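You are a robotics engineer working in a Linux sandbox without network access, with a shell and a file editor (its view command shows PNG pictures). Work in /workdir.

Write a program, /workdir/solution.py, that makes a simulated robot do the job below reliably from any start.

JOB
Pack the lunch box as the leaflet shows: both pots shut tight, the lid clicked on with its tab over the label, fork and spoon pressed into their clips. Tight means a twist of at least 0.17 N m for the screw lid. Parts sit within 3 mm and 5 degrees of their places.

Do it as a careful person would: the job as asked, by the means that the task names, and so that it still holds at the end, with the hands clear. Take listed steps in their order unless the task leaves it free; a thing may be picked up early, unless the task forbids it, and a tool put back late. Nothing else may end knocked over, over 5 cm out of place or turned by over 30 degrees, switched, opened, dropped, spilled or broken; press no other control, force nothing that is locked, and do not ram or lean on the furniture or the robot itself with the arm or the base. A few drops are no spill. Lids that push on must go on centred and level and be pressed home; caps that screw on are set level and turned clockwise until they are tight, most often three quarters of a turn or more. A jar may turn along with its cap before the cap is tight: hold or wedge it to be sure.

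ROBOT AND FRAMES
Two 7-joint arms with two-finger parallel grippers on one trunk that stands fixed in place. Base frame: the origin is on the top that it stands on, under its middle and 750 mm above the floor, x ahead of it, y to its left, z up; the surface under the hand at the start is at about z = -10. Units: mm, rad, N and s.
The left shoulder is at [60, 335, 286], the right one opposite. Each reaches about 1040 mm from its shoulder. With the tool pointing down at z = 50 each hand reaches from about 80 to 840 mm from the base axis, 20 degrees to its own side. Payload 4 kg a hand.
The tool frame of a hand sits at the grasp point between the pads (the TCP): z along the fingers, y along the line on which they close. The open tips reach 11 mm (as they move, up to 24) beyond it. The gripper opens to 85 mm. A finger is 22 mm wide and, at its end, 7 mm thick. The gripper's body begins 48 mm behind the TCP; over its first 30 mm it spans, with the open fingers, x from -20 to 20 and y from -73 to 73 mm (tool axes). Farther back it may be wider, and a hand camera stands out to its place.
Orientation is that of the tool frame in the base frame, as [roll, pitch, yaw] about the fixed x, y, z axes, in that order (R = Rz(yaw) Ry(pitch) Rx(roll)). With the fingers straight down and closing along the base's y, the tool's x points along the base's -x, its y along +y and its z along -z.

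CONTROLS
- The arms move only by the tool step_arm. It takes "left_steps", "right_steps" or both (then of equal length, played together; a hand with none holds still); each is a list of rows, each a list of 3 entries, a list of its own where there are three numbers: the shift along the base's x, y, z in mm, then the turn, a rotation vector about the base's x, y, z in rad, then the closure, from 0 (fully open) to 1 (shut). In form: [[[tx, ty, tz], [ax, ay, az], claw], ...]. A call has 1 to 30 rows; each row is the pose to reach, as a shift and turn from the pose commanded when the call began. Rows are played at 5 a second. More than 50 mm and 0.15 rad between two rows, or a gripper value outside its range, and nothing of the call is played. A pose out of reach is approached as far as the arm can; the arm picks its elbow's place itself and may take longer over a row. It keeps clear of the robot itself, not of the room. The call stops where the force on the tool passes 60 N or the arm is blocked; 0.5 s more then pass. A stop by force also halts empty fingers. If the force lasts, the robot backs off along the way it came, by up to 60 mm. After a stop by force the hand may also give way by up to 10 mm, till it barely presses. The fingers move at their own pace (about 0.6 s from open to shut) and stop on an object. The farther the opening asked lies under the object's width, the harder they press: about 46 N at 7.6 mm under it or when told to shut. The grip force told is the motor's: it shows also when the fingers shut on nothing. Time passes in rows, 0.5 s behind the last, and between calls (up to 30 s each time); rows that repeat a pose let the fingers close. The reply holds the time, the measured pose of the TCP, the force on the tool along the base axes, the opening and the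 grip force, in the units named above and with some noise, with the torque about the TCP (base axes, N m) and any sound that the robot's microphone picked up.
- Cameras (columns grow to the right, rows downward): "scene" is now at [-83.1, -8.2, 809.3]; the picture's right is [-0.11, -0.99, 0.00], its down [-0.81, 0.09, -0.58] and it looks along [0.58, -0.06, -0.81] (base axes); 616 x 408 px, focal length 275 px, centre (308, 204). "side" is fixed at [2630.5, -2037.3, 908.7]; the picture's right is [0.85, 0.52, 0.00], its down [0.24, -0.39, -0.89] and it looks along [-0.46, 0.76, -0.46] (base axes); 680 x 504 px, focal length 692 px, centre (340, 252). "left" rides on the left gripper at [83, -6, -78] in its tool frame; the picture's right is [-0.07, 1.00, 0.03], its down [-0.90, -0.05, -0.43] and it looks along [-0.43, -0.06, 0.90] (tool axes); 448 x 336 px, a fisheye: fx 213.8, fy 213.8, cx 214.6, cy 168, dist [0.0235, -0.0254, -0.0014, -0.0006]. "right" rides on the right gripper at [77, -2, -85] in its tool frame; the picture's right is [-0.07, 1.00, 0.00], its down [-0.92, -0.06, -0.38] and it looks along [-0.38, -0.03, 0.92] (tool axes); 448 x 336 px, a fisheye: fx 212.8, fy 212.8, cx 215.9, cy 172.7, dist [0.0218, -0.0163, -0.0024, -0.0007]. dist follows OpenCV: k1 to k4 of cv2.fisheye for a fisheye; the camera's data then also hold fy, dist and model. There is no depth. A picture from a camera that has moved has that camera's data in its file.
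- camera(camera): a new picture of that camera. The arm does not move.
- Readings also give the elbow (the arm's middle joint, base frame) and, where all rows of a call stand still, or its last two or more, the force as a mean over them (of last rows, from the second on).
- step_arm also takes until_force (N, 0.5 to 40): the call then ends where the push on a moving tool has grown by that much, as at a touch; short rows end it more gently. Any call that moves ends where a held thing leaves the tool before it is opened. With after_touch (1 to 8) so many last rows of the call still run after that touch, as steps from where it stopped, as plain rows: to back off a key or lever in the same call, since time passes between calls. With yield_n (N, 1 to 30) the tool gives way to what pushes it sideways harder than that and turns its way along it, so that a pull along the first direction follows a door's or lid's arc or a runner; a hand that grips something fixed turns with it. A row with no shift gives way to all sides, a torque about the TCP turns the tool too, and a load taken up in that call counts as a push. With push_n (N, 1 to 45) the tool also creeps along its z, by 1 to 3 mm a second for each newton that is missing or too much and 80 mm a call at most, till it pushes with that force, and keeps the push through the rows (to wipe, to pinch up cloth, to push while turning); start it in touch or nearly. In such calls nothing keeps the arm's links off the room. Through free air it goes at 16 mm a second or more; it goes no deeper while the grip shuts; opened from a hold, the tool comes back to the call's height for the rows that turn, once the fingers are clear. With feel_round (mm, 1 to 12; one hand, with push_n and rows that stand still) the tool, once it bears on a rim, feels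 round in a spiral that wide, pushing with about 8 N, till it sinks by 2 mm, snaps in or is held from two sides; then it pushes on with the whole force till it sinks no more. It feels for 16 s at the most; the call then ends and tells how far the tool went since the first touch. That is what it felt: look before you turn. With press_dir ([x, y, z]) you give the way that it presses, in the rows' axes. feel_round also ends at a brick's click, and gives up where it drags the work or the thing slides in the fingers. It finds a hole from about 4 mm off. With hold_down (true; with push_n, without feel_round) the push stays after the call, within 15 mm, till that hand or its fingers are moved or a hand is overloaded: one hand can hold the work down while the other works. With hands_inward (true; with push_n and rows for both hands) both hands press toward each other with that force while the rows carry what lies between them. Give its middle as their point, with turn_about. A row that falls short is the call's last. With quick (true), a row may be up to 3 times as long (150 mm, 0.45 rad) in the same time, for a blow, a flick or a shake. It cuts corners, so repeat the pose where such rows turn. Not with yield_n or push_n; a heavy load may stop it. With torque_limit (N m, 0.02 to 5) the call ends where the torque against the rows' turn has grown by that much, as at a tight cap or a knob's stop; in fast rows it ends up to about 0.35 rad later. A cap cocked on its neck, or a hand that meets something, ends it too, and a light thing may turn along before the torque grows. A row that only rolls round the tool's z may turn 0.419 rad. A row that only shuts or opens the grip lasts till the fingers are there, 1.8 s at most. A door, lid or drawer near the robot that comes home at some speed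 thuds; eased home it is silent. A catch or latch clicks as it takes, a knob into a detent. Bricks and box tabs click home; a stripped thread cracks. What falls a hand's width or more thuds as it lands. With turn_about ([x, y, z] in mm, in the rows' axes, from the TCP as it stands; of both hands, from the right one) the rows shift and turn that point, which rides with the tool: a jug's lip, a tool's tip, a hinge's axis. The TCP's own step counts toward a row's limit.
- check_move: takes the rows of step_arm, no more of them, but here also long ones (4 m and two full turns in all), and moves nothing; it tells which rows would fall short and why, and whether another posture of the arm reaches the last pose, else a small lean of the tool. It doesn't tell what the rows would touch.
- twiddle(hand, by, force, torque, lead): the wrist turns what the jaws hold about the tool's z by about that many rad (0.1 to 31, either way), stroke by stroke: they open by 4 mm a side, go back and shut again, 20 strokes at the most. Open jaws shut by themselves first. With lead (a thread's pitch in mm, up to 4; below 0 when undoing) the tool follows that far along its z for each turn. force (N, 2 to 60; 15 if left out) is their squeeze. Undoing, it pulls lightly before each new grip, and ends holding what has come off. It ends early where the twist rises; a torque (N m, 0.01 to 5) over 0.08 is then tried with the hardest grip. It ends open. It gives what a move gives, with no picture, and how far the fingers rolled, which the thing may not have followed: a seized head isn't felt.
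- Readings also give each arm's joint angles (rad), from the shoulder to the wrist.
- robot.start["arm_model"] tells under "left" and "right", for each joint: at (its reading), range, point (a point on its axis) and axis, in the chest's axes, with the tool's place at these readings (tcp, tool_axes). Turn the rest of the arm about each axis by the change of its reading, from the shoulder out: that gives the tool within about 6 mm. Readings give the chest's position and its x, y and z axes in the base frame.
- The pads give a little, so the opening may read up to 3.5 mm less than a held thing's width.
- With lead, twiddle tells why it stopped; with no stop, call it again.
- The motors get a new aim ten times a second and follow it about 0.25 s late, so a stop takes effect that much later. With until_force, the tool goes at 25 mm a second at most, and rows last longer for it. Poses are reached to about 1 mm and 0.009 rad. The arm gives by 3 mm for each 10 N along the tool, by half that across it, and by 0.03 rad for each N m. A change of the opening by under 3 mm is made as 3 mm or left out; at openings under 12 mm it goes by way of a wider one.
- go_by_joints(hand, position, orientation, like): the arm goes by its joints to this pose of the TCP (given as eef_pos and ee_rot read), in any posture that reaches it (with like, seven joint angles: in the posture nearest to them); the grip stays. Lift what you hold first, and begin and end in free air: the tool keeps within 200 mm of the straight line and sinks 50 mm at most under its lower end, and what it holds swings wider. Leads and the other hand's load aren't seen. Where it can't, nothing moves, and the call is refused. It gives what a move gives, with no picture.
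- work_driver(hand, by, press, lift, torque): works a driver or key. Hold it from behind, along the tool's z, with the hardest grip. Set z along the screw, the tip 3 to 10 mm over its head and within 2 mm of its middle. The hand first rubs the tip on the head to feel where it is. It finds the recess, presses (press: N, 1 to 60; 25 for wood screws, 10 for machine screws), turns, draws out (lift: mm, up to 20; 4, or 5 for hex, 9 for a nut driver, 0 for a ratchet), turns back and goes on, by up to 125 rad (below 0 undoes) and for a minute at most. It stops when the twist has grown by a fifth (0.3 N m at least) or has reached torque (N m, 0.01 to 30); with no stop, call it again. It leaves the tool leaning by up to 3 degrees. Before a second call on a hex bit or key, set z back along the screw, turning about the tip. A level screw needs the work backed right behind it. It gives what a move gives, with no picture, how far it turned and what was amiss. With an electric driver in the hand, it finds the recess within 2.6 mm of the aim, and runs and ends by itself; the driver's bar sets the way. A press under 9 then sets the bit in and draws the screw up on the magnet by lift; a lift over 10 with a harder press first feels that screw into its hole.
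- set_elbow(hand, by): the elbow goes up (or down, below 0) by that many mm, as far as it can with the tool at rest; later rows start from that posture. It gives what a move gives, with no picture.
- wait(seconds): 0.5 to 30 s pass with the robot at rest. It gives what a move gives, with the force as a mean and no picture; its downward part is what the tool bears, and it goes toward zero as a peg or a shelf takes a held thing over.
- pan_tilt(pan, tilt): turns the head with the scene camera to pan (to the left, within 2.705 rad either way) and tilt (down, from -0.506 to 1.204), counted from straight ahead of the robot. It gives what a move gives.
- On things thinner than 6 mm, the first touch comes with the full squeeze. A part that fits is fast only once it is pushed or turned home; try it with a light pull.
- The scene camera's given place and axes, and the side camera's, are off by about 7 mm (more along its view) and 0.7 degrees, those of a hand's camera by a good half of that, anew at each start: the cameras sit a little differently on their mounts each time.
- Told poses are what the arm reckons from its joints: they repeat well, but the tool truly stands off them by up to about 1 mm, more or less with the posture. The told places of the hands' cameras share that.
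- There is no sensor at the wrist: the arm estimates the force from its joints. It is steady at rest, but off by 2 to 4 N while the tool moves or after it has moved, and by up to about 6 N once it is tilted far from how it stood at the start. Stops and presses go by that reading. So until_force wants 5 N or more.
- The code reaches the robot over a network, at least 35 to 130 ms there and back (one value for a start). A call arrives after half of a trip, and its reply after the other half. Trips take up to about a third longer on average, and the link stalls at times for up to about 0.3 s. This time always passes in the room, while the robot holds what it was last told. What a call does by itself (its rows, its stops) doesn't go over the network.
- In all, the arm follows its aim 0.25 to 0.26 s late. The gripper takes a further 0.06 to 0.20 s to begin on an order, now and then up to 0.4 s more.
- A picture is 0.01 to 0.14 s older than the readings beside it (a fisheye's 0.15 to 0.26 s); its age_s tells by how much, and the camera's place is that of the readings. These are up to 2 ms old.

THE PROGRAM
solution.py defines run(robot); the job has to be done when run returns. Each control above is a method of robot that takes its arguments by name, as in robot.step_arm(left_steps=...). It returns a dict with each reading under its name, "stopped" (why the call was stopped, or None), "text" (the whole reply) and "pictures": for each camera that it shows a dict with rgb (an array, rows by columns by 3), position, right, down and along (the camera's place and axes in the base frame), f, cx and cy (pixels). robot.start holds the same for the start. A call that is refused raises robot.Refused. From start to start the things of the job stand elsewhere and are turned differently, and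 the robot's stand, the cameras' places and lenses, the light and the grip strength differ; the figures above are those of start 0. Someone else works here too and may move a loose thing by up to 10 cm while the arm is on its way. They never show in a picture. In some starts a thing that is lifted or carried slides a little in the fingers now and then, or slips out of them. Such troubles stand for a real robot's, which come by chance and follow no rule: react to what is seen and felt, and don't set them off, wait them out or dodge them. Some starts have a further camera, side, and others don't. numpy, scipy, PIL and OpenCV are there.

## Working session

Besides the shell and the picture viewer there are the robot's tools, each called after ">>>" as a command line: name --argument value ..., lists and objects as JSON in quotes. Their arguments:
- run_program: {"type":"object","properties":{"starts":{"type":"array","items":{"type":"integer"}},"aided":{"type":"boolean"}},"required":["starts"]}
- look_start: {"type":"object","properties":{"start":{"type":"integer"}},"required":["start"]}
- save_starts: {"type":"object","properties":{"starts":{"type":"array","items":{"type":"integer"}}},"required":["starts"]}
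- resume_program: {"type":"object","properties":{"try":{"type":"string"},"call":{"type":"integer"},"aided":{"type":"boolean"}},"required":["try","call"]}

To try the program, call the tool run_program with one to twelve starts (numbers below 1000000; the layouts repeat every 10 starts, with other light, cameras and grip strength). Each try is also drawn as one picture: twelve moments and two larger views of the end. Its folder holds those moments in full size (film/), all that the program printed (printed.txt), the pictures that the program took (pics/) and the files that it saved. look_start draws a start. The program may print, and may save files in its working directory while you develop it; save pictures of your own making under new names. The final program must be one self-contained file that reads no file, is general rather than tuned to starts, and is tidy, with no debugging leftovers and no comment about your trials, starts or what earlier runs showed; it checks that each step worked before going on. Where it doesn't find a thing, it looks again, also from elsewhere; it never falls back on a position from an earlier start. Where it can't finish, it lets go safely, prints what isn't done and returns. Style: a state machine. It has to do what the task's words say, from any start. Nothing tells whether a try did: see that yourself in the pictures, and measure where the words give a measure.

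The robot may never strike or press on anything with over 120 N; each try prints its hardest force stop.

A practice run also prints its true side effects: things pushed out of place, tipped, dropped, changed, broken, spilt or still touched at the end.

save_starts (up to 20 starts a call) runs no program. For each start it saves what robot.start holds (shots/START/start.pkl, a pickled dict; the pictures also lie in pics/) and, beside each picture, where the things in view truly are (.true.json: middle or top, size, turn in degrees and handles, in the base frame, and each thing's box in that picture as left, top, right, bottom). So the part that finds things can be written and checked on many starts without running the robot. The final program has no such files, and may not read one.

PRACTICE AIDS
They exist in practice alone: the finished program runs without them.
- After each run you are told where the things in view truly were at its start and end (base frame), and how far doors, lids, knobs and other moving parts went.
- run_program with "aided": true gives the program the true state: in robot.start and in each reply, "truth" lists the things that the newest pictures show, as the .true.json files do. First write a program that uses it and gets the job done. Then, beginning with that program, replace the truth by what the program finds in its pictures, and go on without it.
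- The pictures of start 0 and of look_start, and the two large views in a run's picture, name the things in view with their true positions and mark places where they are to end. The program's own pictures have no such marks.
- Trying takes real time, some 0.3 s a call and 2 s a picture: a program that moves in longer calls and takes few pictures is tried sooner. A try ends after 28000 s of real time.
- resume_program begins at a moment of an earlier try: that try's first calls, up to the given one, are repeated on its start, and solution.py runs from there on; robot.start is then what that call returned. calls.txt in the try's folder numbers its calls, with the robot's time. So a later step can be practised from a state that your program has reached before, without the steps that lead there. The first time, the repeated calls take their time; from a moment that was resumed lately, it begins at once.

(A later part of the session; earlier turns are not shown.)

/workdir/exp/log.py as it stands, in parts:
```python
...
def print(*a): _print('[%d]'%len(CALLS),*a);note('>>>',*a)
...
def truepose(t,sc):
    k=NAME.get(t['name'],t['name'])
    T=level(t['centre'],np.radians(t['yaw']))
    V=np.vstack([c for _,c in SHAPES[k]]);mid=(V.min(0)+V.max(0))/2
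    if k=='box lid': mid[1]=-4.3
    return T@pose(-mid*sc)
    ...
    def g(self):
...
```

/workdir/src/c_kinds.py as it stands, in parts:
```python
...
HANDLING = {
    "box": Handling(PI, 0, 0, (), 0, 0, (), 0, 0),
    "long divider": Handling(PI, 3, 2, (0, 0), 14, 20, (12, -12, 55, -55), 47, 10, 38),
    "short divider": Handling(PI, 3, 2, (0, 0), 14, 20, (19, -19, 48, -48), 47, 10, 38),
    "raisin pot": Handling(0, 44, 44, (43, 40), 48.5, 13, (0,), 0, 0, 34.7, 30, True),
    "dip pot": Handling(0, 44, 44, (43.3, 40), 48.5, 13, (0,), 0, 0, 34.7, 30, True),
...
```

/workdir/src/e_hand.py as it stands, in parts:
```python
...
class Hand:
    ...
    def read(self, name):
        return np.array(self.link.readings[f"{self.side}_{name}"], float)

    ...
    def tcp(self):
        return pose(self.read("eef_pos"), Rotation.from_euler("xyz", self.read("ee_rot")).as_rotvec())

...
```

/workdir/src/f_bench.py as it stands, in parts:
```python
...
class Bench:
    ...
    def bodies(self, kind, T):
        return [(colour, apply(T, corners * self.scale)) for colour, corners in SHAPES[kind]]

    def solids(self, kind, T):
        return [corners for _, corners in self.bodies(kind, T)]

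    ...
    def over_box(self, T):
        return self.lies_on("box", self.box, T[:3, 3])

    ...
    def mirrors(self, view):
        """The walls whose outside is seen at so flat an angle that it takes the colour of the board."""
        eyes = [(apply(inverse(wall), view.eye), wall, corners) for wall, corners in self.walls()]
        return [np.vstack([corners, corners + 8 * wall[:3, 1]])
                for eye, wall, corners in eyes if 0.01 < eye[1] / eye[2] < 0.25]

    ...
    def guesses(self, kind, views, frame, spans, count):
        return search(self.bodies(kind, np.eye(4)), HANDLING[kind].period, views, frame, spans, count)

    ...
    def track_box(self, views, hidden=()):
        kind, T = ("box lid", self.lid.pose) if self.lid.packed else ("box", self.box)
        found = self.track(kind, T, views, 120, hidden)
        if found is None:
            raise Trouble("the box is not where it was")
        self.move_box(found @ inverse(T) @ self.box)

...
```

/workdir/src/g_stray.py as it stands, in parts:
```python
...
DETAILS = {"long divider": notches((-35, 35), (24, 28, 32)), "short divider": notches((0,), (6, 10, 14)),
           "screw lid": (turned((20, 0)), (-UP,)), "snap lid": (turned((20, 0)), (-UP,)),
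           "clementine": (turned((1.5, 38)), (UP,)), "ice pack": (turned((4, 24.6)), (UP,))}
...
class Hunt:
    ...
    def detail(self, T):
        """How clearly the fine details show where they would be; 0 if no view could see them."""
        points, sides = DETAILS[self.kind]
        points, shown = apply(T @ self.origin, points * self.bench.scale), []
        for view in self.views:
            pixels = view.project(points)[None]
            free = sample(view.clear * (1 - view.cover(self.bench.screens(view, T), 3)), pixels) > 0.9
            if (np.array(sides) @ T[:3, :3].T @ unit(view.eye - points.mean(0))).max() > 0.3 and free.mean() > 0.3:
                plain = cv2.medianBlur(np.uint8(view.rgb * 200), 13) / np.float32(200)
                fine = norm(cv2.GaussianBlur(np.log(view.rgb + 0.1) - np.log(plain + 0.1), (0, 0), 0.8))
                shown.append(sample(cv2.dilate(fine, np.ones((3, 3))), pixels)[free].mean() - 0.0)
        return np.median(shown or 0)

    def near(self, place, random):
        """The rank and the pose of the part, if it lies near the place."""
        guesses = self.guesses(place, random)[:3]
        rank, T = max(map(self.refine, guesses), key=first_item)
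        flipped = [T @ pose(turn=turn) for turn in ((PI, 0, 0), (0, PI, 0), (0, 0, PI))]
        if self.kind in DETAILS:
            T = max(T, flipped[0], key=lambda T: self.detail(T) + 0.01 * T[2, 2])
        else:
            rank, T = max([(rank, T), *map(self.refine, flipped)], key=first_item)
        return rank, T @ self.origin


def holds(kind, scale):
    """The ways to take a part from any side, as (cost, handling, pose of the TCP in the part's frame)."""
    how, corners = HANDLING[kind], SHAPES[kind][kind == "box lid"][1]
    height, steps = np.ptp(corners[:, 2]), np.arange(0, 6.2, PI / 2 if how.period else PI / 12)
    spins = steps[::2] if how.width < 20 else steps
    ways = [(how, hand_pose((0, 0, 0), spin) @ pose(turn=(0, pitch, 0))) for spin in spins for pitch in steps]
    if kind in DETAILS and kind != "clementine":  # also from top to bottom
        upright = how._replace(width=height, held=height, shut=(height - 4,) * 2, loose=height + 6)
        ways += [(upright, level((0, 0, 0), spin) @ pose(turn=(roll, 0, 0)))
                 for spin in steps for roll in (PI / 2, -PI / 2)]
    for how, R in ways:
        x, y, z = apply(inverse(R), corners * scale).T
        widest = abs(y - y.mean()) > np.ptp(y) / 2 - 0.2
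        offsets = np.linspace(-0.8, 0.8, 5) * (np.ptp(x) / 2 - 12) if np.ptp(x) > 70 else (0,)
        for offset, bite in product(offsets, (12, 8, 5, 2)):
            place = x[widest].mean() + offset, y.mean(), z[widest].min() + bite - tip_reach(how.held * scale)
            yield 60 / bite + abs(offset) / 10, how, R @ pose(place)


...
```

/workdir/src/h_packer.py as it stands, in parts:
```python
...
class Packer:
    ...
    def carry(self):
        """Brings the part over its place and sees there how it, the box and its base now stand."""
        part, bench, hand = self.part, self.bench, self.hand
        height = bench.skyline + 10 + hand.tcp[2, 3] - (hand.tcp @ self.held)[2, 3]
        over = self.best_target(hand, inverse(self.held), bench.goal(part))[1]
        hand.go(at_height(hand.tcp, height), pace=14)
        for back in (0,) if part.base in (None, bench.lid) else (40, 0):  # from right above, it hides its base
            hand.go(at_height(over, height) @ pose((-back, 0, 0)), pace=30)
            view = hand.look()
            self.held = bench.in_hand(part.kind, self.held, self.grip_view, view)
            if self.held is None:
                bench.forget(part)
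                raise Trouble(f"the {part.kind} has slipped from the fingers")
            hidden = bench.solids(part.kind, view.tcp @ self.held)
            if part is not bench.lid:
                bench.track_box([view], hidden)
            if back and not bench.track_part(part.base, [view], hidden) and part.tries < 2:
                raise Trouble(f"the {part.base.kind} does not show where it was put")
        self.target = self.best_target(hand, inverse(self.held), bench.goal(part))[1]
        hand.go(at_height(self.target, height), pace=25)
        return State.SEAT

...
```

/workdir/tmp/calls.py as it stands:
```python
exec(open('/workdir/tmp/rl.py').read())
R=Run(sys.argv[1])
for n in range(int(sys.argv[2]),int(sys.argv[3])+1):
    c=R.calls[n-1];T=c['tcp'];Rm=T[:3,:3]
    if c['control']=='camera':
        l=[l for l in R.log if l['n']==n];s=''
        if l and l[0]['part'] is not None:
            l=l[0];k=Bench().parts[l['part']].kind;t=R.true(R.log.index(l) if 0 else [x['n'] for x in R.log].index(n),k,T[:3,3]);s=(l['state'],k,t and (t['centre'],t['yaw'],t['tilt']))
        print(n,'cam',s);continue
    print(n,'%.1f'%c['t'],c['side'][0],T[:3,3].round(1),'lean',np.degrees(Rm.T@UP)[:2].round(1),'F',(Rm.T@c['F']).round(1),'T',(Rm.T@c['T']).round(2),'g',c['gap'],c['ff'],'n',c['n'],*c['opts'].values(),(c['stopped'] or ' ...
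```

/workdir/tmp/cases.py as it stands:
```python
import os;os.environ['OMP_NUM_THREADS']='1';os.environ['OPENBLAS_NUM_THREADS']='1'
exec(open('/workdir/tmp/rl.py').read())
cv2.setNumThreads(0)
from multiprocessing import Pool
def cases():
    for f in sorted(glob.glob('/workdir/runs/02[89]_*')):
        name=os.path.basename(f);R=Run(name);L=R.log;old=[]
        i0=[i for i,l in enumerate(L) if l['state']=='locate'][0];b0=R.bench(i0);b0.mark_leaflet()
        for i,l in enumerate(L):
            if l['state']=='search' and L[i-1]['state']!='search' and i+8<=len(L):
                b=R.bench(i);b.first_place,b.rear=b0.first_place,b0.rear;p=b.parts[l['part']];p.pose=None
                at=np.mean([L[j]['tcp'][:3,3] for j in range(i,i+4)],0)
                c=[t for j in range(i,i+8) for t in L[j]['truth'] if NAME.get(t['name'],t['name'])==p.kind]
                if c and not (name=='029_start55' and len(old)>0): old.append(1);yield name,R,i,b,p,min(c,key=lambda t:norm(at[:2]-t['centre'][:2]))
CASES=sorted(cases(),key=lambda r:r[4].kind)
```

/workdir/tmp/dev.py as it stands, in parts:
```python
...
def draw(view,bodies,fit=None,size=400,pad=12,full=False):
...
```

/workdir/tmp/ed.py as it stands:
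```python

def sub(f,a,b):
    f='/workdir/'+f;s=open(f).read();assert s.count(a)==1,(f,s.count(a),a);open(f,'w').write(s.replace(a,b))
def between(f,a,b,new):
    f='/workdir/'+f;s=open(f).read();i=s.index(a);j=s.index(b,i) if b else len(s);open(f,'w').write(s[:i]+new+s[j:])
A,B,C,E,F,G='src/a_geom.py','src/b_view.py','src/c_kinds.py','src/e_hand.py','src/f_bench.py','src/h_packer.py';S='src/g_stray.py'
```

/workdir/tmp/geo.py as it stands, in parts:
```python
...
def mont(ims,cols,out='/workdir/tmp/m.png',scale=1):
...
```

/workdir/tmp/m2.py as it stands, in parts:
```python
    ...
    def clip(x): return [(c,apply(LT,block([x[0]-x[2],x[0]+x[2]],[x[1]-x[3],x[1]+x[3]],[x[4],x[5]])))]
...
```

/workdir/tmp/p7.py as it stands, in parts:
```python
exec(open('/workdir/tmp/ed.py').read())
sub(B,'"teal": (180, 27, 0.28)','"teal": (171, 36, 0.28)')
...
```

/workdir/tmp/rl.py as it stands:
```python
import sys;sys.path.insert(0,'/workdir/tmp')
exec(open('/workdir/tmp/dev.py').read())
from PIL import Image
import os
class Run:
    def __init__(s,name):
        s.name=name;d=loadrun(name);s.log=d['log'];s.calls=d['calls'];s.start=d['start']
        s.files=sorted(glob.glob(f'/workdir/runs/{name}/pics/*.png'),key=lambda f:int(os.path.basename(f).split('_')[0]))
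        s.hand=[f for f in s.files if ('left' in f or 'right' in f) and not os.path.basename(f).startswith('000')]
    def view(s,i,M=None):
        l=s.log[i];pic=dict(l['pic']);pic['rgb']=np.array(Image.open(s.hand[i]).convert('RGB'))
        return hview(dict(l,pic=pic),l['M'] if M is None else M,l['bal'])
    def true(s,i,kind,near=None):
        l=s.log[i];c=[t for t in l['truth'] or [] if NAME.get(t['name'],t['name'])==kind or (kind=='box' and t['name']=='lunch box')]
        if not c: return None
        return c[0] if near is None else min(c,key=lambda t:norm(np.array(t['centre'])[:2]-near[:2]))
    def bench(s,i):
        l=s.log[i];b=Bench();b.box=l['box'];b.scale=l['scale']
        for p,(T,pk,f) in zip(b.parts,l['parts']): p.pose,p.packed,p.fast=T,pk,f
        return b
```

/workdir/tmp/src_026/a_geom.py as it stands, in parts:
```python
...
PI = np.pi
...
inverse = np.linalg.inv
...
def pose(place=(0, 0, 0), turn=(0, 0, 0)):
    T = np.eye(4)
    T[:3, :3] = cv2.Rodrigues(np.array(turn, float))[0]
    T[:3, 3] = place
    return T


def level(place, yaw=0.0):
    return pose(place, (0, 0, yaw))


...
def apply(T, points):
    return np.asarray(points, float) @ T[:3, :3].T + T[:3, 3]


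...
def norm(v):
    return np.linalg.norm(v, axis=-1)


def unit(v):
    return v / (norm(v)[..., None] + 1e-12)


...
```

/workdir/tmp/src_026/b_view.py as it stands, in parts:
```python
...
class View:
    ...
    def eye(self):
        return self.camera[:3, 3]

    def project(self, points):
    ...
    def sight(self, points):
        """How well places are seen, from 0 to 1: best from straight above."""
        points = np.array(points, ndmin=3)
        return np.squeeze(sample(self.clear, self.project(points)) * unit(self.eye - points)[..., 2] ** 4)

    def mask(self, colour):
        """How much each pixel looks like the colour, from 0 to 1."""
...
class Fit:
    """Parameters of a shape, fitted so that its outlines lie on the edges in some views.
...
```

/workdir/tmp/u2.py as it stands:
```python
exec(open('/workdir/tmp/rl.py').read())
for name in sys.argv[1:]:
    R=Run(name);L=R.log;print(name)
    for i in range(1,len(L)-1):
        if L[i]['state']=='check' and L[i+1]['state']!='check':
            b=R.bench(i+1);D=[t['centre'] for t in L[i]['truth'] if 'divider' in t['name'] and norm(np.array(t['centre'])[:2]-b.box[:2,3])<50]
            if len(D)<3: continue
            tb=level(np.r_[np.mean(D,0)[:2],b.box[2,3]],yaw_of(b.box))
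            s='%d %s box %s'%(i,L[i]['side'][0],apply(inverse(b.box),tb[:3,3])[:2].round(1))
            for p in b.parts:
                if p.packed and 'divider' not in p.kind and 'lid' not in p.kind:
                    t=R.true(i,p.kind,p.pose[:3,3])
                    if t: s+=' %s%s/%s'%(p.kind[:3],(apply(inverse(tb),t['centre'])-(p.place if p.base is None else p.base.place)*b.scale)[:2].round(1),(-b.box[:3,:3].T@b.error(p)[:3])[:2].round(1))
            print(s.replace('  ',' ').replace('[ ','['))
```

```bash
cd /workdir && mkdir -p tmp/src_030 && cp src/*.py tmp/src_030/ && for s in 58 59 60 61; do python3 tmp/u2.py 030_start$s | tail -1; done; awk '$1>=250 && $1<=330' runs/030_start61/trace.txt | cut -c1-190; awk '$1>=740 && $1<=790' runs/030_start61/trace.txt | cut -c1-190
```

```text
172 r box [0.3 0.1] rai[0.5 -0.9]/[0.5 -0.9] dip[-0.2 0. ]/[0.2 1. ] bak[1. 0.3]/[0.2 -0.1] bak[0.2 1.2]/[-0.3 0.7] qui[1.1 1.3]/[0.4 1.1] qui[-0.6 2.3]/[0. 1.6] ice[-1.6 0.9]/[-1.  0.6] cle[-1.6 0.7]/[-1.4 0.6] for[-2.1 -44.8]/[0.5 0.1] spo[-2.9 45.1]/[-0.6 -0.1]
158 r box [0.8 -0.3] rai[0.8 0.4]/[0.2 0.3] dip[1.1 0. ]/[0.3 0.6] bak[-0.2 0.3]/[-0.8 0.2] bak[-0.1 1. ]/[-0.2 -0. ] qui[-0. -0.6]/[0.2 -1.3] qui[-1.  0.7]/[-0.9 0.6] ice[-0.2 0.5]/[0.3 -0.1] cle[-0.1 1.1]/[0.2 0.7] for[-1.6 -43.7]/[0.5 0.2] spo[-1.6 44.4]/[0. 0.1]
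158 r box [0.4 0.2] rai[-0.3 0.4]/[-0.1 0.6] dip[-0.2 1.5]/[0.1 1.8] bak[0.3 0.4]/[-0.2 0.2] bak[-0.6 -0.4]/[-0.6 -1. ] qui[0.3 0.4]/[1. 0.5] qui[0.3 -0.4]/[0.6 0.6] ice[0. 1.5]/[0.4 0.9] cle[-0.9 0.7]/[-1.6 0.9] for[-1.1 -44. ]/[0.4 0.4] spo[-2.3 43.2]/[0. -0.6]
196 r box [-0.6 -0.4] rai[2. 0.]/[0.3 0.3] dip[1.9 0.2]/[0.2 1. ] bak[1.2 0.3]/[0.7 0.4] bak[1.3 -0.9]/[0.5 -1.1] qui[1.2 0.3]/[-0.8 -0.1] qui[2.1 -1.5]/[0.5 0.8] ice[1.8 0.8]/[0. 0.8] cle[1.3 -1.2]/[-0.2 -0.1] for[-0.5 -44.2]/[0.5 0.3] spo[-1.4 44.4]/[0.2 0.1]
 252  395.1 check right m 91 93 91 sho[-0.3 -1.5]0.1 dip[-0.4 -0.4] true-est [-0.1 -0.3  0.4] yaw 0.0 tilt 0
 252  395.1 == LOCATE screw lid
 256  402.6 locate right m 96 true-est [ 0.2  0.5 -1.4] yaw 0.0 tilt 0 gap 85.2 0.0 w 0.4
 267  413.6 grasp right m 73 true-est [ 0.  -0.5 -1.4] yaw 0.0 tilt 0 gap 48.8 38.3 w 0.4
 270  419.1    in hand 0.81 [ 0.3 -0.  -0.6  0.   0.2  0. ] 0.97 [ 1.1 -0.4 -0.4  0.  -1.7  0. ] true-est [ 0.3  0.2 -1.3] yaw 0.0 tilt 0 gap 48.8
 272  420.8    in hand 0.81 [ 0.3 -0.  -0.6  0.   0.2  0. ] 0.93 [ 0.8 -0.2 -0.2  0.  -0.8 -0. ] true-est [ 0.2 -0.2 -1.7] yaw 0.0 tilt 0 gap 48.8
 272  420.8 >>> CARRY: the box is not where it was
 280  436.0 recover right 
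 298  469.4 take_stock [('screw lid', 'true-est [ 1.2 -0.8  1.4] yaw 0.0 tilt 0')]
 298  469.4 == LOCATE screw lid
 303  490.1 locate right m 99 true-est [ 0.3  0.5 -1.4] yaw 0.0 tilt 0 gap 85.2 0.0 w 0.4
 307  496.7 >>> GRASP: the fingers met something on their way down to the screw lid
 307  496.7 recover right 
 325  528.6 take_stock [('screw lid', 'true-est [ 0.7 -0.5  1.4] yaw 0.0 tilt 0')]
 325  528.6 == LOCATE screw lid
 329  547.2 locate left m 84 true-est [-0.2 -0.3 -1.4] yaw 0.0 tilt 0 gap 84.8 0.0 w 0.5
 742 1123.7 check right m 92 92 87 55 54 33 33 89 89 89 sho[-0.3 -1.5]0.1 dip[ 0.3 -0.7] sna[0. 0.] true-est [-0.2 -1.2  1. ] yaw 0.0 tilt 0
 742 1123.7 == LOCATE clementine
 746 1129.5 locate right m 100 true-est [-0.1 -0.1 -0.8] yaw 0.0 tilt 0 gap 85.2 0.0 w 0.1
 754 1139.1    ! stopped in row 3 (right hand): the held thing left the tool; the commanded pose is now the measured one 
 757 1141.6 grasp right m 83 true-est [-0.1 -0.1 -1.8] yaw 0.0 tilt 0 gap 48.8 5.2 w 0.1
 760 1147.2    in hand 0.96 [-1.3 -0.2  2.2  0.  -0.5 -0. ] 0.94 [-1.4 -0.3  2.9  0.   0.1  0. ] true-est [ 0.   0.9 -0.7] yaw 0.0 tilt 0 gap 48.8
 760 1147.2 >>> CARRY: the box is not where it was
 769 1162.7 recover right 
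 786 1193.0 take_stock [('clementine', 'true-est [ 0.  -0.5  0.8] yaw 0.0 tilt 0')]
 786 1193.0 == LOCATE clementine
```

```bash
cd /workdir && cat tmp/dev.py | head -60; cat > tmp/y1.py <<'E'
exec(open('/workdir/tmp/rl.py').read())
R=Run('030_start61');ims=[]
for n in (270,272,760):
    i=[l['n'] for l in R.log].index(n);b=R.bench(i);v=R.view(i);l=R.log[i];p=b.parts[l['part']]
    hid=b.solids(p.kind,v.tcp@l['held'])
    fit=Fit(lambda x, view: b.bodies('box', b.box @ pose(x[:3], x[3:])), np.zeros(6),(5,5,0,0,0,.08),[v],(8,4,2,2),lambda view: hid+b.mirrors(view))
    print(n,fit.merit,fit.tint,fit.visible,fit.x)
    ims.append(draw(v,b.bodies('box',b.box),full=True,size=448))
    ims.append(cv2.cvtColor(np.uint8(v.mask('teal')*255),cv2.COLOR_GRAY2RGB))
mont(ims,2)
E
python3 tmp/y1.py; python3 tmp/calls.py 030_start61 304 307
```

```text
import glob as _g
for _f in sorted(_g.glob('/workdir/src/[a-y]_*.py')): exec(compile(open(_f).read(),_f,'exec'))
import pickle, json, glob, sys, time
from geo import mont, save
np.set_printoptions(precision=2,suppress=True,linewidth=200)
def draw(view,bodies,fit=None,size=400,pad=12,full=False):
    pts=[]
    for c,b in bodies:
        i,j,t=view.outline(b);pts.append(view.project(b[i]*(1-t)+b[j]*t))
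    A=np.vstack(pts) if pts else np.zeros((1,2));H,W=view.clear.shape
    lo=np.clip(A.min(0)-pad,0,[W-20,H-20]).astype(int);hi=np.clip(A.max(0)+pad,lo+20,[W,H]).astype(int)
    if full: lo=np.array([0,0]);hi=np.array([W,H])
    k=size/max(hi-lo)
    im=cv2.resize(np.uint8(np.clip(view.rgb*(0.6+0.4*view.clear[...,None]),0,1)*255)[lo[1]:hi[1],lo[0]:hi[0]],None,fx=k,fy=k,interpolation=cv2.INTER_CUBIC)
    f=lambda p:tuple(int(a) for a in np.round((p-lo+.5)*k-.5))
    if fit:
        for pr in fit.pairs:
            if pr[0] is view:
                for e in pr[5]: cv2.circle(im,f(e),1,(0,0,0),-1)
    for p in A: cv2.circle(im,f(p),1 if size>300 else 0,(255,0,255),-1)
    return im
def flat(view,T,w,h,res,img=None):
    a=(np.arange(int(w/res))+.5)*res-w/2;b=h/2-(np.arange(int(h/res))+.5)*res
    P=T[:3,3]+a[None,:,None]*T[:3,0]+b[:,None,None]*T[:3,1]
    uv=np.float32(view.project(P))
    return np.uint8(np.clip(cv2.remap(view.rgb,uv[...,0],uv[...,1],cv2.INTER_CUBIC),0,1)*255)
def grid(im,w,h,res,step=10):
    for a in range(-int(w/2//step)*step,int(w/2)+1,step):
        for b in range(-int(h/2//step)*step,int(h/2)+1,step):
            cv2.circle(im,(int((a+w/2)/res),int((h/2-b)/res)),2 if a==0 or b==0 else 1,(255,0,0),-1)
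    return im
RUNS=['005_start10','004_start11','004_start12','005_start3','005_start4','005_start15','005_start6','005_start7','005_start8','005_start9']
def loadrun(r): return pickle.load(open(f'/workdir/runs/{r}/log.pkl','rb'))
def grey(V):
    g=np.mean([v.rgb[v.cover(v.fingers,-6)*v.lit>.5].mean(0) for v in V],0);return g.mean()/g
def hview(l,M,gain=1.0):
    v=View(l['pic'],M,gain);v.tcp=l['tcp'];v.gap=l['gap'];v.squeeze=l.get('ff',5)
    v.fingers=[apply(l['tcp'],b) for b in gripper(l['gap'])];v.clear=v.lit*(1-v.cover(v.fingers,2));return v
NAME={'mini quiche':'quiche','lunch box lid':'box lid','lunch fork':'fork','lunch spoon':'spoon'}
def truepose(t,sc):
    k=NAME.get(t['name'],t['name'])
    T=level(t['centre'],np.radians(t['yaw']))
    V=np.vstack([c for _,c in SHAPES[k]]);mid=(V.min(0)+V.max(0))/2
    if k=='box lid': mid[1]=-4.3
    return k,T@pose(-mid*sc)
270 0.9910714285714286 0.4652795152640549 224 [ 0.13 -0.58  0.    0.    0.    0.  ]
272 0.4 0.3845712809397485 16 [-0.   -0.03  0.    0.    0.   -0.09]
760 0.15841584158415842 0.4414109333014845 101 [10.12  1.05  0.    0.    0.    0.01]
304 492.1 r [290.   53.3  65.9] lean [0.  0.3] F [-0.4  0.4 -0.4] T [ 0.01  0.05 -0.1 ] g 63.2 0.1 n 5  
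305 492.9 r [290.6  52.6  66.3] lean [-0.1 -0.2] F [-0.6  0.9  0.8] T [ 0.09  0.07 -0.01] g 63.2 0.0 n 1  
306 495.5 r [291.1  52.9  36.1] lean [-0.1 -0. ] F [ 2.5 -0.8 -0.1] T [-0.05 -0.32  0.01] g 63.2 0.1 n 9 6 row 9 (right hand): the force on the tool changed 
307 496.7 r [290.9  53.3  35.9] lean [-0.1  0.1] F [ 0.9 -0.  -1.5] T [-0.15 -0.13  0.  ] g 63.6 0.8 n 3 6 row 3 (right hand): the force on the tool changed 
```

View /workdir/tmp/m.png

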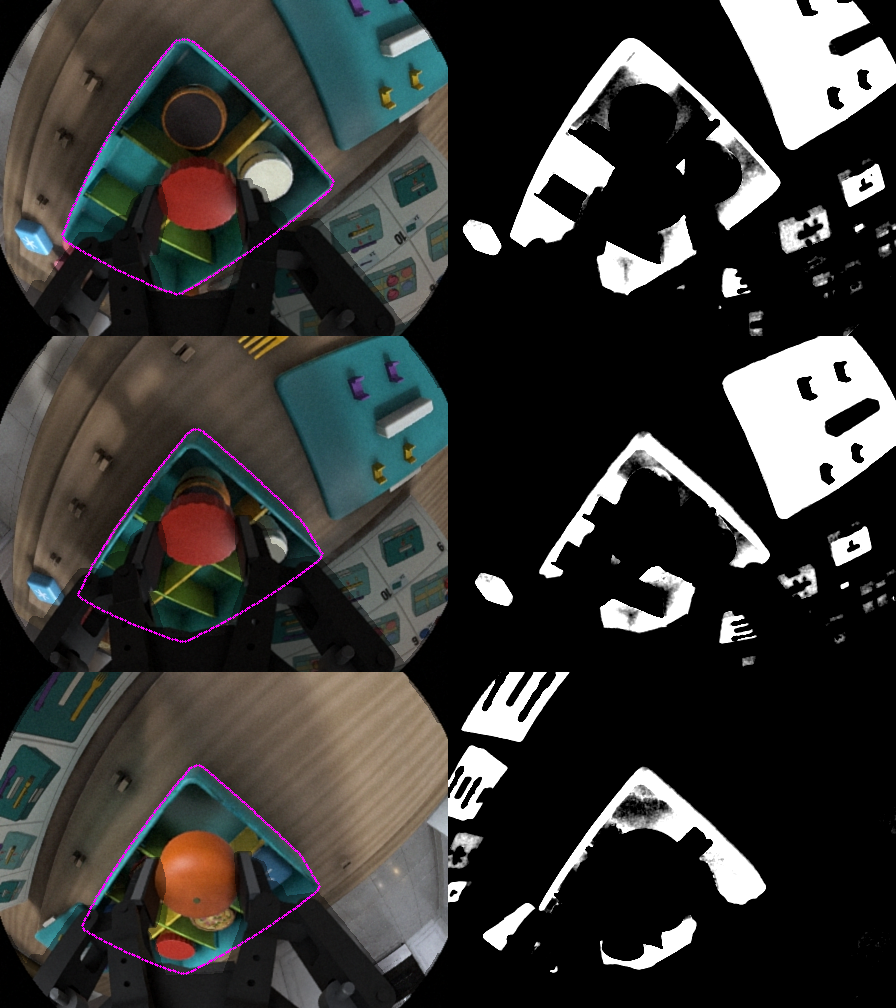

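```bash
cd /workdir && cat > tmp/e.py <<'E'
exec(open('/workdir/tmp/ed.py').read())
sub(G,'''        for back in (0,) if part.base in (None, bench.lid) else (40, 0):  # from right above, it hides its base
''','''        stops = (40, 0) if part.how.width > 20 else (0,)  # from right above, a bulky part hides its place
        for back in stops:
''')
sub(G,'''            if part is not bench.lid:
                bench.track_box([view], hidden)
            if back and not bench.track_part''','''            if part is not bench.lid and (back == stops[0] or bench.over_box(view.camera)):
                bench.track_box([view], hidden)
            if back and part.base and not bench.track_part''')
E
python3 tmp/e.py; grep -H "slipped\|not at its place" runs/0[12]*/printed.txt runs/03*/printed.txt | sed 's/runs\///;s/\/printed.txt//' | cut -c1-110; grep -c SLID runs/0[23]*/trace.txt | grep -v ":0" | tr '\n' ' '; awk '$1>=110 && $1<=330' runs/029_start55/trace.txt | cut -c1-200
```

```text
016_start11:[721] CARRY: the quiche has slipped from the fingers
016_start11:[759] CARRY: the quiche has slipped from the fingers
016_start11:[797] CARRY: the quiche has slipped from the fingers
016_start11:[835] CARRY: the quiche has slipped from the fingers
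016_start11:[873] CARRY: the quiche has slipped from the fingers
016_start11:[911] CARRY: the quiche has slipped from the fingers
016_start11:[942] CARRY: the quiche has slipped from the fingers
016_start11:[977] CARRY: the quiche has slipped from the fingers
016_start11:[1015] CARRY: the quiche has slipped from the fingers
016_start11:[1051] CARRY: the quiche has slipped from the fingers
016_start11:[1089] CARRY: the quiche has slipped from the fingers
016_start11:[1125] CARRY: the quiche has slipped from the fingers
016_start11:[1156] CARRY: the quiche has slipped from the fingers
016_start11:[1194] CARRY: the quiche has slipped from the fingers
016_start3:[814] CARRY: the ice pack has slipped from the fingers
016_start6:[624] The quiche is not at its place.
019_start2:[577] CARRY: the quiche has slipped from the fingers
019_start4:[608] CARRY: the quiche has slipped from the fingers
019_start7:[684] The short divider is not at its place.
019_start8:[497] CARRY: the baking cup has slipped from the fingers
019_start8:[675] The baking cup is not at its place.
022_start28:[678] CARRY: the ice pack has slipped from the fingers
027_start46:[153] CARRY: the short divider has slipped from the fingers
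027_start47:[287] CARRY: the ice pack has slipped from the fingers
028_start50:[203] CARRY: the short divider has slipped from the fingers
029_start55:[118] CARRY: the short divider has slipped from the fingers
runs/022_start21/trace.txt:2 runs/022_start22/trace.txt:3 runs/022_start23/trace.txt:2 runs/022_start24/trace.txt:1 runs/022_start28/trace.txt:2 runs/025_start43/trace.txt:1 runs/027_start46/trace.txt:1 runs/027_start47/trace.txt:1 runs/028_start50/trace.txt:1 runs/029_start55/trace.txt:1 runs/030_start61/trace.txt:1  114  215.1 grasp left m 86 true-est [ 0.4 -0.3 -0.6] yaw 0.3 tilt 0 gap 2.7 36.2 w -0.4
 115  217.0    ! stopped in row 6 (left hand): the held thing left the tool; the commanded pose is now the measured one 
 118  220.5    in hand SLID 0.99 [-0.1  0.7 -2.5  0.  -0.9  0.3] 0.00 [-2.7 -1.4  0.3  0.  -0.9 -0.2] true-est [134.8  71.3  79.6] yaw -56.9 tilt 90 gap 0.0
 118  220.5 >>> CARRY: the short divider has slipped from the fingers
 118  220.5 recover left 
 135  254.9 take_stock [('short divider', '')]
 135  254.9 == SEARCH short divider
 151  293.4 search right m 91 90 90
 160  314.4 retrieve right 
 166  331.0 >>> HAND_OVER: go_by_joints was refused: it found no way there; nothing moved
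 175  347.7 recover right 
 176  349.9    !  heard: thud
 194  383.3 take_stock [('short divider', '')]
 194  383.3 == SEARCH short divider
 212  429.0 search right m 91 91 91
 224  458.0 retrieve left 
 229  469.0 >>> HAND_OVER: go_by_joints was refused: it found no way there; nothing moved
 235  485.1 recover left 
 253  519.4 take_stock [('short divider', '')]
 253  519.4 == SEARCH short divider
 269  557.6 search right m 90 90 90
 280  576.9 retrieve right 
 296  620.0 >>> HAND_OVER: the fingers do not close on the short divider as they should
 305  635.8 recover right 
 322  669.3 take_stock [('short divider', '')]
 322  669.3 == SEARCH short divider
```

```bash
cd /workdir && python3 tmp/calls.py 029_start55 151 176 | cut -c1-170;  python3 tmp/calls.py 029_start55 277 296 | cut -c1-250; ls runs/029_start55/film; sed -n 160,167p runs/029_start55/calls.txt | cut -c1-200
```

```text
151 cam ('search', 'short divider', ([594.0, -85.0, 7.0], -49.0, 90))
152 300.2 r [617.5 -63.9 137.9] lean [0.4 0.3] F [-1.   0.7  1. ] T [ 0.04  0.35 -0.14] g 53.1 0.0 n 21  
153 303.3 r [594.4 -85.1  74.2] lean [0.1 0.1] F [-0.1  1.  -1.5] T [ 0.31  0.13 -0.27] g 53.1 0.0 n 13  
154 304.3 r [595.3 -86.2  58.6] lean [-0.3  0.6] F [-0.2  1.3 -1.8] T [ 0.35  0.17 -0.16] g 53.1 0.0 n 2  
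155 305.0 r [594.  -84.9  58.4] lean [0.1 0.9] F [-0.1  0.9 -1.7] T [ 0.2   0.23 -0.24] g 53.1 0.1 n 1  
156 305.8 r [595.  -85.6  59.4] lean [0.1 0.1] F [-0.1  0.7 -1.4] T [ 0.27  0.13 -0.29] g 53.1 0.1 n 1  
157 308.5 r [593.9 -85.3  28.3] lean [-0.2  0.5] F [-0.4 -0.3 -0.5] T [ 0.17 -0.03 -0.17] g 53.1 0.1 n 11 6  
158 309.9 r [593.8 -85.1  28.6] lean [-0.2  0.4] F [-0.5 -0.6 -0.1] T [ 0.04 -0.   -0.11] g 38.7 20.5 n 3  
159 311.8 r [594.4 -85.3  68.4] lean [-0.2  0.5] F [-0.7  1.1  1.3] T [ 0.23  0.07 -0.02] g 38.7 20.4 n 7  
160 314.4 r [594.9 -85.4 227.3] lean [-0.1  1. ] F [-0.6  0.8  1. ] T [ 0.3   0.21 -0.28] g 38.7 20.4 n 10  
161 316.5 l [560.1 499.6 286.3] lean [-0.3  0. ] F [ 0.2  0.5 -0.3] T [ 0.05  0.12 -0.02] g 18.0 0.2 n 3  
162 320.4 r [594.8 -85.1 226.8] lean [-0.1  1. ] F [-0.4  0.7  0.8] T [ 0.3   0.21 -0.31] g 38.7 19.9 n 0 left [472.46908601606344, 134.982785575639, 470.80384757843063] 
163 322.4 r [595.7 -84.7 296.7] lean [-0.1  1.1] F [0.6 1.9 0.3] T [ 0.53 -0.13 -0.03] g 38.7 19.8 n 7  
164 324.4 l [473.5 185.2 520.3] lean [-0.7 40.6] F [ 1.3 -1.2  1.9] T [-0.22  0.04  0.  ] g 18.0 0.1 n 7  
165 328.3 r [ 560.  -500.3  285.9] lean [-0.1 -0.1] F [ 0.9  0.1 -0.2] T [ 0.16 -0.25 -0.19] g 38.7 19.7 n 0 right [560.1, -500.0, 285.9] [0, 0.55, 0, 1.2, 0, 1.4, 0] [3.
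166 331.0 r [ 560.2 -499.9  285.8] lean [-0.2 -0.1] F [ 0.9  0.  -0.2] T [ 0.15 -0.25 -0.2 ] g 38.7 20.1 n 0 left [560.1, 500.0, 285.9] [0, 0.55, 0, 1.2, 0, 1.4, 0] [3.14
167 335.8 r [ 589.9 -128.6  152.1] lean [-0.1  0.3] F [-0.1  0.2 -0.2] T [ 0.28 -0.01 -0.28] g 38.7 20.7 n 21  
168 338.3 r [593.4 -85.4  40.6] lean [-0.   0.6] F [-0.5  1.5 -0.9] T [ 0.41  0.02 -0.18] g 38.7 20.1 n 10  
169 339.1 r [593.4 -85.3  40.9] lean [-0.   0.6] F [-0.7  1.5 -0.3] T [ 0.43  0.04 -0.18] g 38.7 20.2 n 1  
170 339.8 r [595.  -85.   40.6] lean [-0.4  0.3] F [-0.3  1.9 -0.2] T [ 0.39  0.07 -0.03] g 38.7 20.3 n 1  
171 340.6 r [593.6 -84.4  40.4] lean [-0.4  0.3] F [ 0.4  2.3 -0.2] T [ 0.48 -0.08 -0.09] g 38.7 19.9 n 1  
172 342.5 r [593.8 -85.3  28.4] lean [0.  0.4] F [ 0.8  0.9 -2.7] T [ 0.34 -0.22 -0.01] g 38.7 19.7 n 7 6  
173 344.1 r [594.  -85.4  28.5] lean [0.  0.4] F [ 0.9  1.4 -4.3] T [ 0.28 -0.02 -0.02] g 38.7 39.6 n 3  
174 345.8 r [593.6 -85.6  52.9] lean [0.  0.4] F [1.4 0.3 0.9] T [ 0.37 -0.13 -0.09] g 38.7 39.7 n 6  
175 347.7 r [593.9 -85.2 117.1] lean [0.  0.4] F [-0.3  1.3  1. ] T [ 0.25 -0.08  0.04] g 38.7 39.8 n 6  
176 349.9 r [ 460.3 -109.4  229. ] lean [ 0.1 -0. ] F [0.7 0.4 0.3] T [ 0.2  -0.27 -0.14] g 84.9 0.0 n 8  heard: thud
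277 571.0 r [ 593.9 -104.8   47.3] lean [ -0.3 -17.5] F [0.3 1.2 1.2] T [ 0.14  0.09 -0.26] g 53.1 0.1 n 1  
278 572.5 r [ 594.6 -104.8   47.5] lean [ -0.3 -17.5] F [0.2 1.5 1.2] T [ 0.21  0.11 -0.26] g 35.1 0.0 n 3  
279 574.5 r [ 594.8 -104.9   87.9] lean [ -0.3 -17.6] F [0.1 1.5 1.1] T [ 0.25  0.02 -0.32] g 35.1 0.1 n 7  
280 576.9 r [ 594.4 -105.1  226.8] lean [ -0.3 -17.5] F [0.6 0.7 1.6] T [ 0.11 -0.15 -0.17] g 35.1 0.0 n 9  
281 578.7 l [559.8 498.9 286.6] lean [-0.1  0.1] F [-0.2  0.2  0.3] T [-0.06  0.08  0.  ] g 16.8 0.0 n 3  
282 582.1 r [ 594.4 -105.1  226.4] lean [ -0.3 -17.5] F [0.6 0.4 1.4] T [ 0.06 -0.16 -0.18] g 35.1 0.0 n 0 left [545.7981734441676, 135.62434392626596, 469.42687445418176] [0, 0.55, 0, 1.2, 0, 1.4, 0] [2.3526281590196496, 0.008467786292035928, -0.001
283 592.7 r [495.9 -61.6 423.4] lean [ 0.5 40.5] F [-0.9 -2.6  4. ] T [ 0.05  0.53 -0.43] g 35.1 0.0 n 0 right [496.04298856280957, -62.02476776647343, 423.2162749323107] [0, 0.55, 0, 1.2, 0, 1.4, 0] [2.3526436212563704, -0.008806622913531958, -3.140
284 594.6 r [495.2 -12.9 373.4] lean [ 0.6 40.8] F [-0.4 -0.   1.3] T [ 0.41  0.43 -0.37] g 35.1 0.0 n 7  
285 595.4 r [496.3 -12.  373.5] lean [ 0.5 40.8] F [ 0.1 -0.2  1.8] T [ 0.32  0.35 -0.37] g 35.1 0.1 n 1  
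286 596.1 r [495.2 -13.  374.7] lean [ 0.5 40.5] F [-0.3 -0.4  3. ] T [ 0.31  0.51 -0.37] g 35.1 0.1 n 1  
287 599.2 l [545.3  57.8 390.9] lean [-0.5 40.6] F [ 1.9 -2.8  0.5] T [-0.58 -0.12 -0.24] g 16.8 0.1 n 12  
288 600.0 l [545.1  56.8 392.7] lean [-0.5 40.9] F [ 2.4 -2.8  1. ] T [-0.61 -0.25 -0.22] g 16.8 0.1 n 1  
289 600.8 l [544.7  57.9 391.4] lean [-0.5 40.6] F [ 2.7 -2.   1.3] T [-0.5  -0.22 -0.2 ] g 16.8 0.1 n 1  
290 603.3 l [544.8  36.3 370.6] lean [-0.6 40.6] F [ 1.9 -1.6  0.9] T [-0.36 -0.07 -0.25] g 16.8 0.0 n 10 6  
291 604.6 l [544.8  36.3 370.6] lean [-0.6 40.6] F [ 2.1 -2.   0.5] T [-0.4  -0.11 -0.24] g 0.0 33.4 n 3  
292 606.0 l [544.7  36.3 370.9] lean [-0.6 40.6] F [ 1.7 -1.9  0.9] T [-0.44 -0.02 -0.26] g 16.8 0.0 n 3  
293 608.0 r [495.3 -62.3 424.2] lean [ 0.5 40.5] F [-0.4 -1.3  4. ] T [ 0.03  0.3  -0.43] g 35.1 0.2 n 7  
294 610.7 l [545.4  85.4 420.9] lean [-0.6 40.6] F [ 2.5 -3.3  1.7] T [-0.65 -0.21 -0.17] g 16.8 0.1 n 7  
295 617.3 r [ 560.2 -500.4  286.4] lean [ 0.1 -0.1] F [ 0.1 -0.7  1.1] T [-0.14  0.2  -0.09] g 35.1 0.1 n 0 right [560.1, -500.0, 285.9] [0, 0.55, 0, 1.2, 0, 1.4, 0] [3.141592653589793, 0.0, -0.3277385067805554]  
296 620.0 r [ 560.3 -500.3  286.2] lean [ 0.1 -0.1] F [ 0.  -0.5  1.1] T [-0.11  0.21 -0.1 ] g 35.1 0.1 n 0 left [560.1, 500.0, 285.9] [0, 0.55, 0, 1.2, 0, 1.4, 0] [3.141592653589793, 0.0, 0.3277385067805554]  
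00_0s.png
01_36s.png
02_65s.png
03_103s.png
04_162s.png
05_226s.png
06_286s.png
07_401s.png
08_563s.png
09_736s.png
10_819s.png
11_945s.png
160 314.4 s step_arm
161 316.5 s step_arm
162 320.4 s go_by_joints
163 322.4 s step_arm
164 324.4 s step_arm
165 328.3 s go_by_joints
166 331.0 s go_by_joints
167 335.8 s step_arm
```

```bash
cd /workdir && cat > tmp/y2.py <<'E'
exec(open('/workdir/tmp/cases.py').read())
print(' | '.join('%d %s %s t%d'%(n,p.kind[:5],apply(inverse(b.box),t['centre']).round().astype(int),t['tilt']) for n,(name,R,i,b,p,t) in enumerate(CASES)))
E
python3 tmp/y2.py; grep -h -A3 "== LOCATE" runs/030_start5[89]/trace.txt | grep "LOCATE\|grasp" | sed 's/true-est.*tilt//' | cut -c13- | paste - - | cut -c1-100
```

```text
0 bakin [225 -42  12] t1 | 1 bakin [ 52 -34  28] t76 | 2 bakin [156 -45  33] t6 | 3 box l [-177   39   44] t17 | 4 box l [-169   30   45] t16 | 5 box l [-77   8  65] t6 | 6 box l [-204   37   45] t13 | 7 box l [-184   40   39] t19 | 8 box l [-111   16   62] t7 | 9 cleme [140  84  20] t0 | 10 cleme [74 32 28] t91 | 11 cleme [76 38 24] t0 | 12 dip p [169  73  22] t83 | 13 dip p [106  99  22] t83 | 14 dip p [162  78  22] t83 | 15 dip p [37 45 26] t83 | 16 dip p [-6 52 26] t83 | 17 dip p [135 -30  23] t83 | 18 dip p [82 51 26] t83 | 19 dip p [204 -17  21] t84 | 20 dip p [129 103  23] t83 | 21 fork [-188  -70    7] t5 | 22 fork [-110  -81    5] t180 | 23 fork [ -9 -50  35] t97 | 24 fork [-61 -68  68] t6 | 25 fork [-91 -76  56] t0 | 26 fork [-127  -60   39] t37 | 27 fork [-148  -93   12] t7 | 28 ice p [131 -70  38] t65 | 29 ice p [139 -51  23] t9 | 30 ice p [174  22  15] t3 | 31 long  [-3 10 72] t0 | 32 long  [ 4 -3 29] t91 | 33 long  [ 0  0 24] t0 | 34 long  [ 1  0 24] t0 | 35 long  [ 0  1 23] t0 | 36 long  [ 2 82 21] t5 | 37 quich [175 -41  24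] t75 | 38 quich [ 236 -127   13] t0 | 39 quich [136 -85  14] t0 | 40 raisi [142 -18  22] t83 | 41 raisi [-77 -45  21] t180 | 42 raisi [ 75 -46  30] t137 | 43 raisi [224  59  22] t84 | 44 raisi [-17 -24  26] t83 | 45 raisi [266 -49  31] t50 | 46 screw [153  12   6] t180 | 47 screw [17 -5 47] t0 | 48 screw [-65 -34  10] t0 | 49 short [-37   4  23] t96 | 50 short [-36   0  24] t0 | 51 short [-68 -28  48] t93 | 52 short [-50   2   6] t90 | 53 short [-105 -135    2] t90 | 54 snap  [150  28   6] t180 | 55 snap  [132  31  14] t21 | 56 snap  [36 43 10] t0 | 57 snap  [149  35  14] t18 | 58 snap  [-39  45  49] t12 | 59 snap  [-14  33  14] t0 | 60 snap  [-1 36 10] t180 | 61 snap  [54 31 26] t53 | 62 snap  [18 30 28] t58 | 63 spoon [-87  -5  54] t17 | 64 spoon [-77 -19  47] t32 | 65 spoon [-38  17   8] t0 | 66 spoon [-156  -62   52] t12 | 67 spoon [-132  -43   42] t27 | 68 spoon [-183  -75    5] t0
== LOCATE long divider	grasp left m 85  0 gap 2.9 41.3 w -0.5
== LOCATE short divider	grasp left m 75  0 gap 2.9 41.2 w -0.6
== LOCATE short divider	grasp right m 92  0 gap 2.9 41.4 w 1.5
== LOCATE raisin pot	grasp left m 68  0 gap 45.2 2.8 w 0.1
== LOCATE dip pot	grasp right m 96  0 gap 44.9 1.7 w 0.1
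== LOCATE screw lid	grasp right m 81  0 gap 49.7 32.2 w 0.1
== LOCATE snap lid	grasp right m 64  0 gap 49.1 27.7 w -0.0
== LOCATE baking cup	grasp left m 85  0 gap 36.4 2.5 w 0.0
== LOCATE baking cup	grasp left m 90  0 gap 38.7 2.8 w 0.1
== LOCATE quiche	grasp right m 82  0 gap 45.2 1.9 w -0.7
== LOCATE quiche	grasp left m 98  0 gap 46.0 2.0 w 0.0
== LOCATE quiche	grasp left m 54  0 gap 46.0 1.4 w 0.1
== LOCATE ice pack	grasp left m 98  0 gap 52.4 17.7 w -0.3
== LOCATE clementine	grasp right m 66  0 gap 49.7 1.4 w -0.0
== LOCATE box lid	grasp right m 92  0 gap 13.7 46.7 w -1.7
== LOCATE fork	grasp right m 96  0 gap 11.6 46.5 w 1.6
== LOCATE spoon	grasp right m 100  0 gap 11.6 47.0 w 1.9
== LOCATE long divider	grasp left m 96  0 gap 2.9 35.6 w -0.8
== LOCATE short divider	grasp right m 84  0 gap 2.9 35.4 w 0.5
== LOCATE short divider	grasp right m 90  0 gap 2.9 35.5 w 0.9
== LOCATE raisin pot	grasp left m 53  0 gap 43.5 2.1 w 0.1
== LOCATE dip pot	grasp right m 80  0 gap 43.5 2.3 w -0.4
== LOCATE screw lid	grasp right m 98  0 gap 48.0 39.4 w 0.3
== LOCATE snap lid	grasp left m 67  0 gap 48.3 39.8 w 0.1
== LOCATE baking cup	grasp left m 74  0 gap 36.5 3.6 w -0.4
== LOCATE baking cup	grasp left m 78  0 gap 35.5 3.4 w -0.0
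== LOCATE quiche	grasp left m 85  0 gap 45.1 1.6 w -0.1
== LOCATE quiche	grasp left m 93  0 gap 44.8 2.7 w -0.1
== LOCATE ice pack	grasp left m 47  0 gap 51.2 19.8 w 0.1
== LOCATE clementine	grasp left m 95  1 gap 48.3 2.6 w -0.1
== LOCATE box lid	grasp left m 88  0 gap 13.1 40.4 w -0.8
== LOCATE fork	grasp right m 96  2 gap 11.2 40.9 w -1.9
== LOCATE spoon	grasp right m 98  0 gap 11.2 40.9 w 1.2
```

```bash
cd /workdir && cat > tmp/y3.py <<'E'
exec(open('/workdir/tmp/rl.py').read())
for name,n in (('016_start3',814),('019_start2',577),('019_start4',608),('019_start8',497),('022_start28',678),('027_start46',153),('027_start47',287),('028_start50',203),('029_start55',118)):
    R=Run(name);i=[l['n'] for l in R.log].index(n);l=R.log[i];j=max(j for j in range(i) if R.log[j]['state']=='grasp');g=R.log[j];k=Bench().parts[l['part']].kind
    t0=R.calls[g['n']-1]['t'];s=[(round(c['t']-t0,1),(c['tcp']-g['tcp'])[:3,3].round()) for c in R.calls[g['n']:n] if c['stopped']]
    tt=[t for m in range(i,min(i+9,len(R.log))) for t in [R.true(m,k,g['tcp'][:3,3])] if t]
    t=min(tt,key=lambda t:norm(t['centre'][:2]-g['tcp'][:2,3])) if tt else None
    print(name,k,s,'way',(l['tcp']-g['tcp'])[:3,3].round(),t and ((t['centre']-g['tcp'][:3,3]).round(),t['tilt']))
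E
python3 tmp/y3.py
```

```text
016_start3 ice pack [(6.0, array([ -77., -175.,   73.]))] way [ -86. -193.   74.] (array([ -69., -159.,   29.]), 0)
019_start2 quiche [(1.2, array([ 0., -1.,  3.])), (2.3, array([-0.,  0., 25.]))] way [ -93. -220.   70.] (array([  2.,  -1., -27.]), 0)
019_start4 quiche [(1.9, array([-0.,  0., 33.]))] way [-33.  24.  65.] (array([  0.,   1., -27.]), 0)
019_start8 baking cup [(4.2, array([  16., -181.,   68.]))] way [  23. -258.   73.] (array([  1., -36., -10.]), 35)
022_start28 ice pack [(4.2, array([  9., -86.,  65.]))] way [  30. -274.   72.] (array([  6., -63., -23.]), 0)
027_start46 short divider [(3.7, array([-46., -11.,  61.]))] way [-164.  -39.   61.] (array([ 11., -38., -26.]), 0)
027_start47 raisin pot [(2.3, array([ 0., -0., 63.]))] way [  96. -279.   62.] (array([ 62.,   8., -13.]), 0)
028_start50 short divider [(2.2, array([ 0.,  0., 61.]))] way [ -90. -172.   61.] (array([ -1., -18., -25.]), 5)
029_start55 short divider [(1.9, array([-1., -0., 57.]))] way [-142.   37.   62.] (array([ 21., -13., -42.]), 90)
```

```bash
cd /workdir && cat > tmp/e.py <<'E'
exec(open('/workdir/tmp/ed.py').read())
between(S,'''        guesses = self.guesses(place, random)[:3]''','''def holds(''','''        rank, T = max(map(self.refine, self.guesses(place, random)[:3]), key=first_item)
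        others = [T @ pose(turn=turn) for turn in PI * np.eye(3)]
        if not HANDLING[self.kind].period:  # colour says little of how a round part lies
            rests = [(0, 0), (PI, 0)] + [(PI / 2, k * PI / 6) for k in range(12)]
            others[1:] = [level(T[:3, 3], yaw) @ pose(turn=(0, tilt, 0)) for tilt, yaw in rests]
        rank, T = max([(rank, T), *map(self.refine, others)], key=first_item)
        if self.kind in DETAILS:
            T = max(T, T @ pose(turn=(PI, 0, 0)), key=lambda T: self.detail(T) + 0.01 * T[2, 2])
        return rank, T @ self.origin


''')
sub(S,"[free].mean() - 0.0)","[free].mean() - 0.15)")
E
python3 tmp/e.py; cat > tmp/y4.py <<'E'
exec(open('/workdir/tmp/cases.py').read())
ims=[]
for n in (22,25,21,68):
    name,R,i,b,p,t=CASES[n];V=[R.view(j) for j in range(i,i+8)];print(t)
    k,T=truepose(t,b.scale)
    for v in sorted(V,key=lambda v:-abs(unit(v.eye-t['centre'])@T[:3,1])*(v.sight(t['centre'])>0))[:2]:
        c=v.project(np.array(t['centre'])).astype(int);im=np.uint8(np.clip(v.rgb,0,1)*255);im=cv2.getRectSubPix(im,(170,170),tuple(map(float,c)));ims.append(cv2.resize(im,None,fx=2,fy=2,interpolation=cv2.INTER_CUBIC))
mont(ims,4)
E
python3 tmp/y4.py
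```

```text
{'name': 'lunch fork', 'centre': [572.0, -234.0, 6.0], 'size': [120.0, 21.0, 8.0], 'yaw': 82.0, 'tilt': 180, 'foot_top_z': [2.0, 9.0]}
{'name': 'lunch fork', 'centre': [556.0, -167.0, 59.0], 'size': [122.0, 21.0, 8.0], 'yaw': 29.0, 'tilt': 0, 'foot_top_z': [55.0, 63.0]}
{'name': 'lunch fork', 'centre': [548.0, -187.0, 13.0], 'size': [124.0, 21.0, 8.0], 'yaw': 94.0, 'tilt': 5, 'foot_top_z': [4.0, 23.0]}
{'name': 'lunch spoon', 'centre': [554.0, -241.0, 7.0], 'size': [125.0, 30.0, 8.0], 'yaw': 66.0, 'tilt': 0, 'foot_top_z': [3.0, 11.0]}
```

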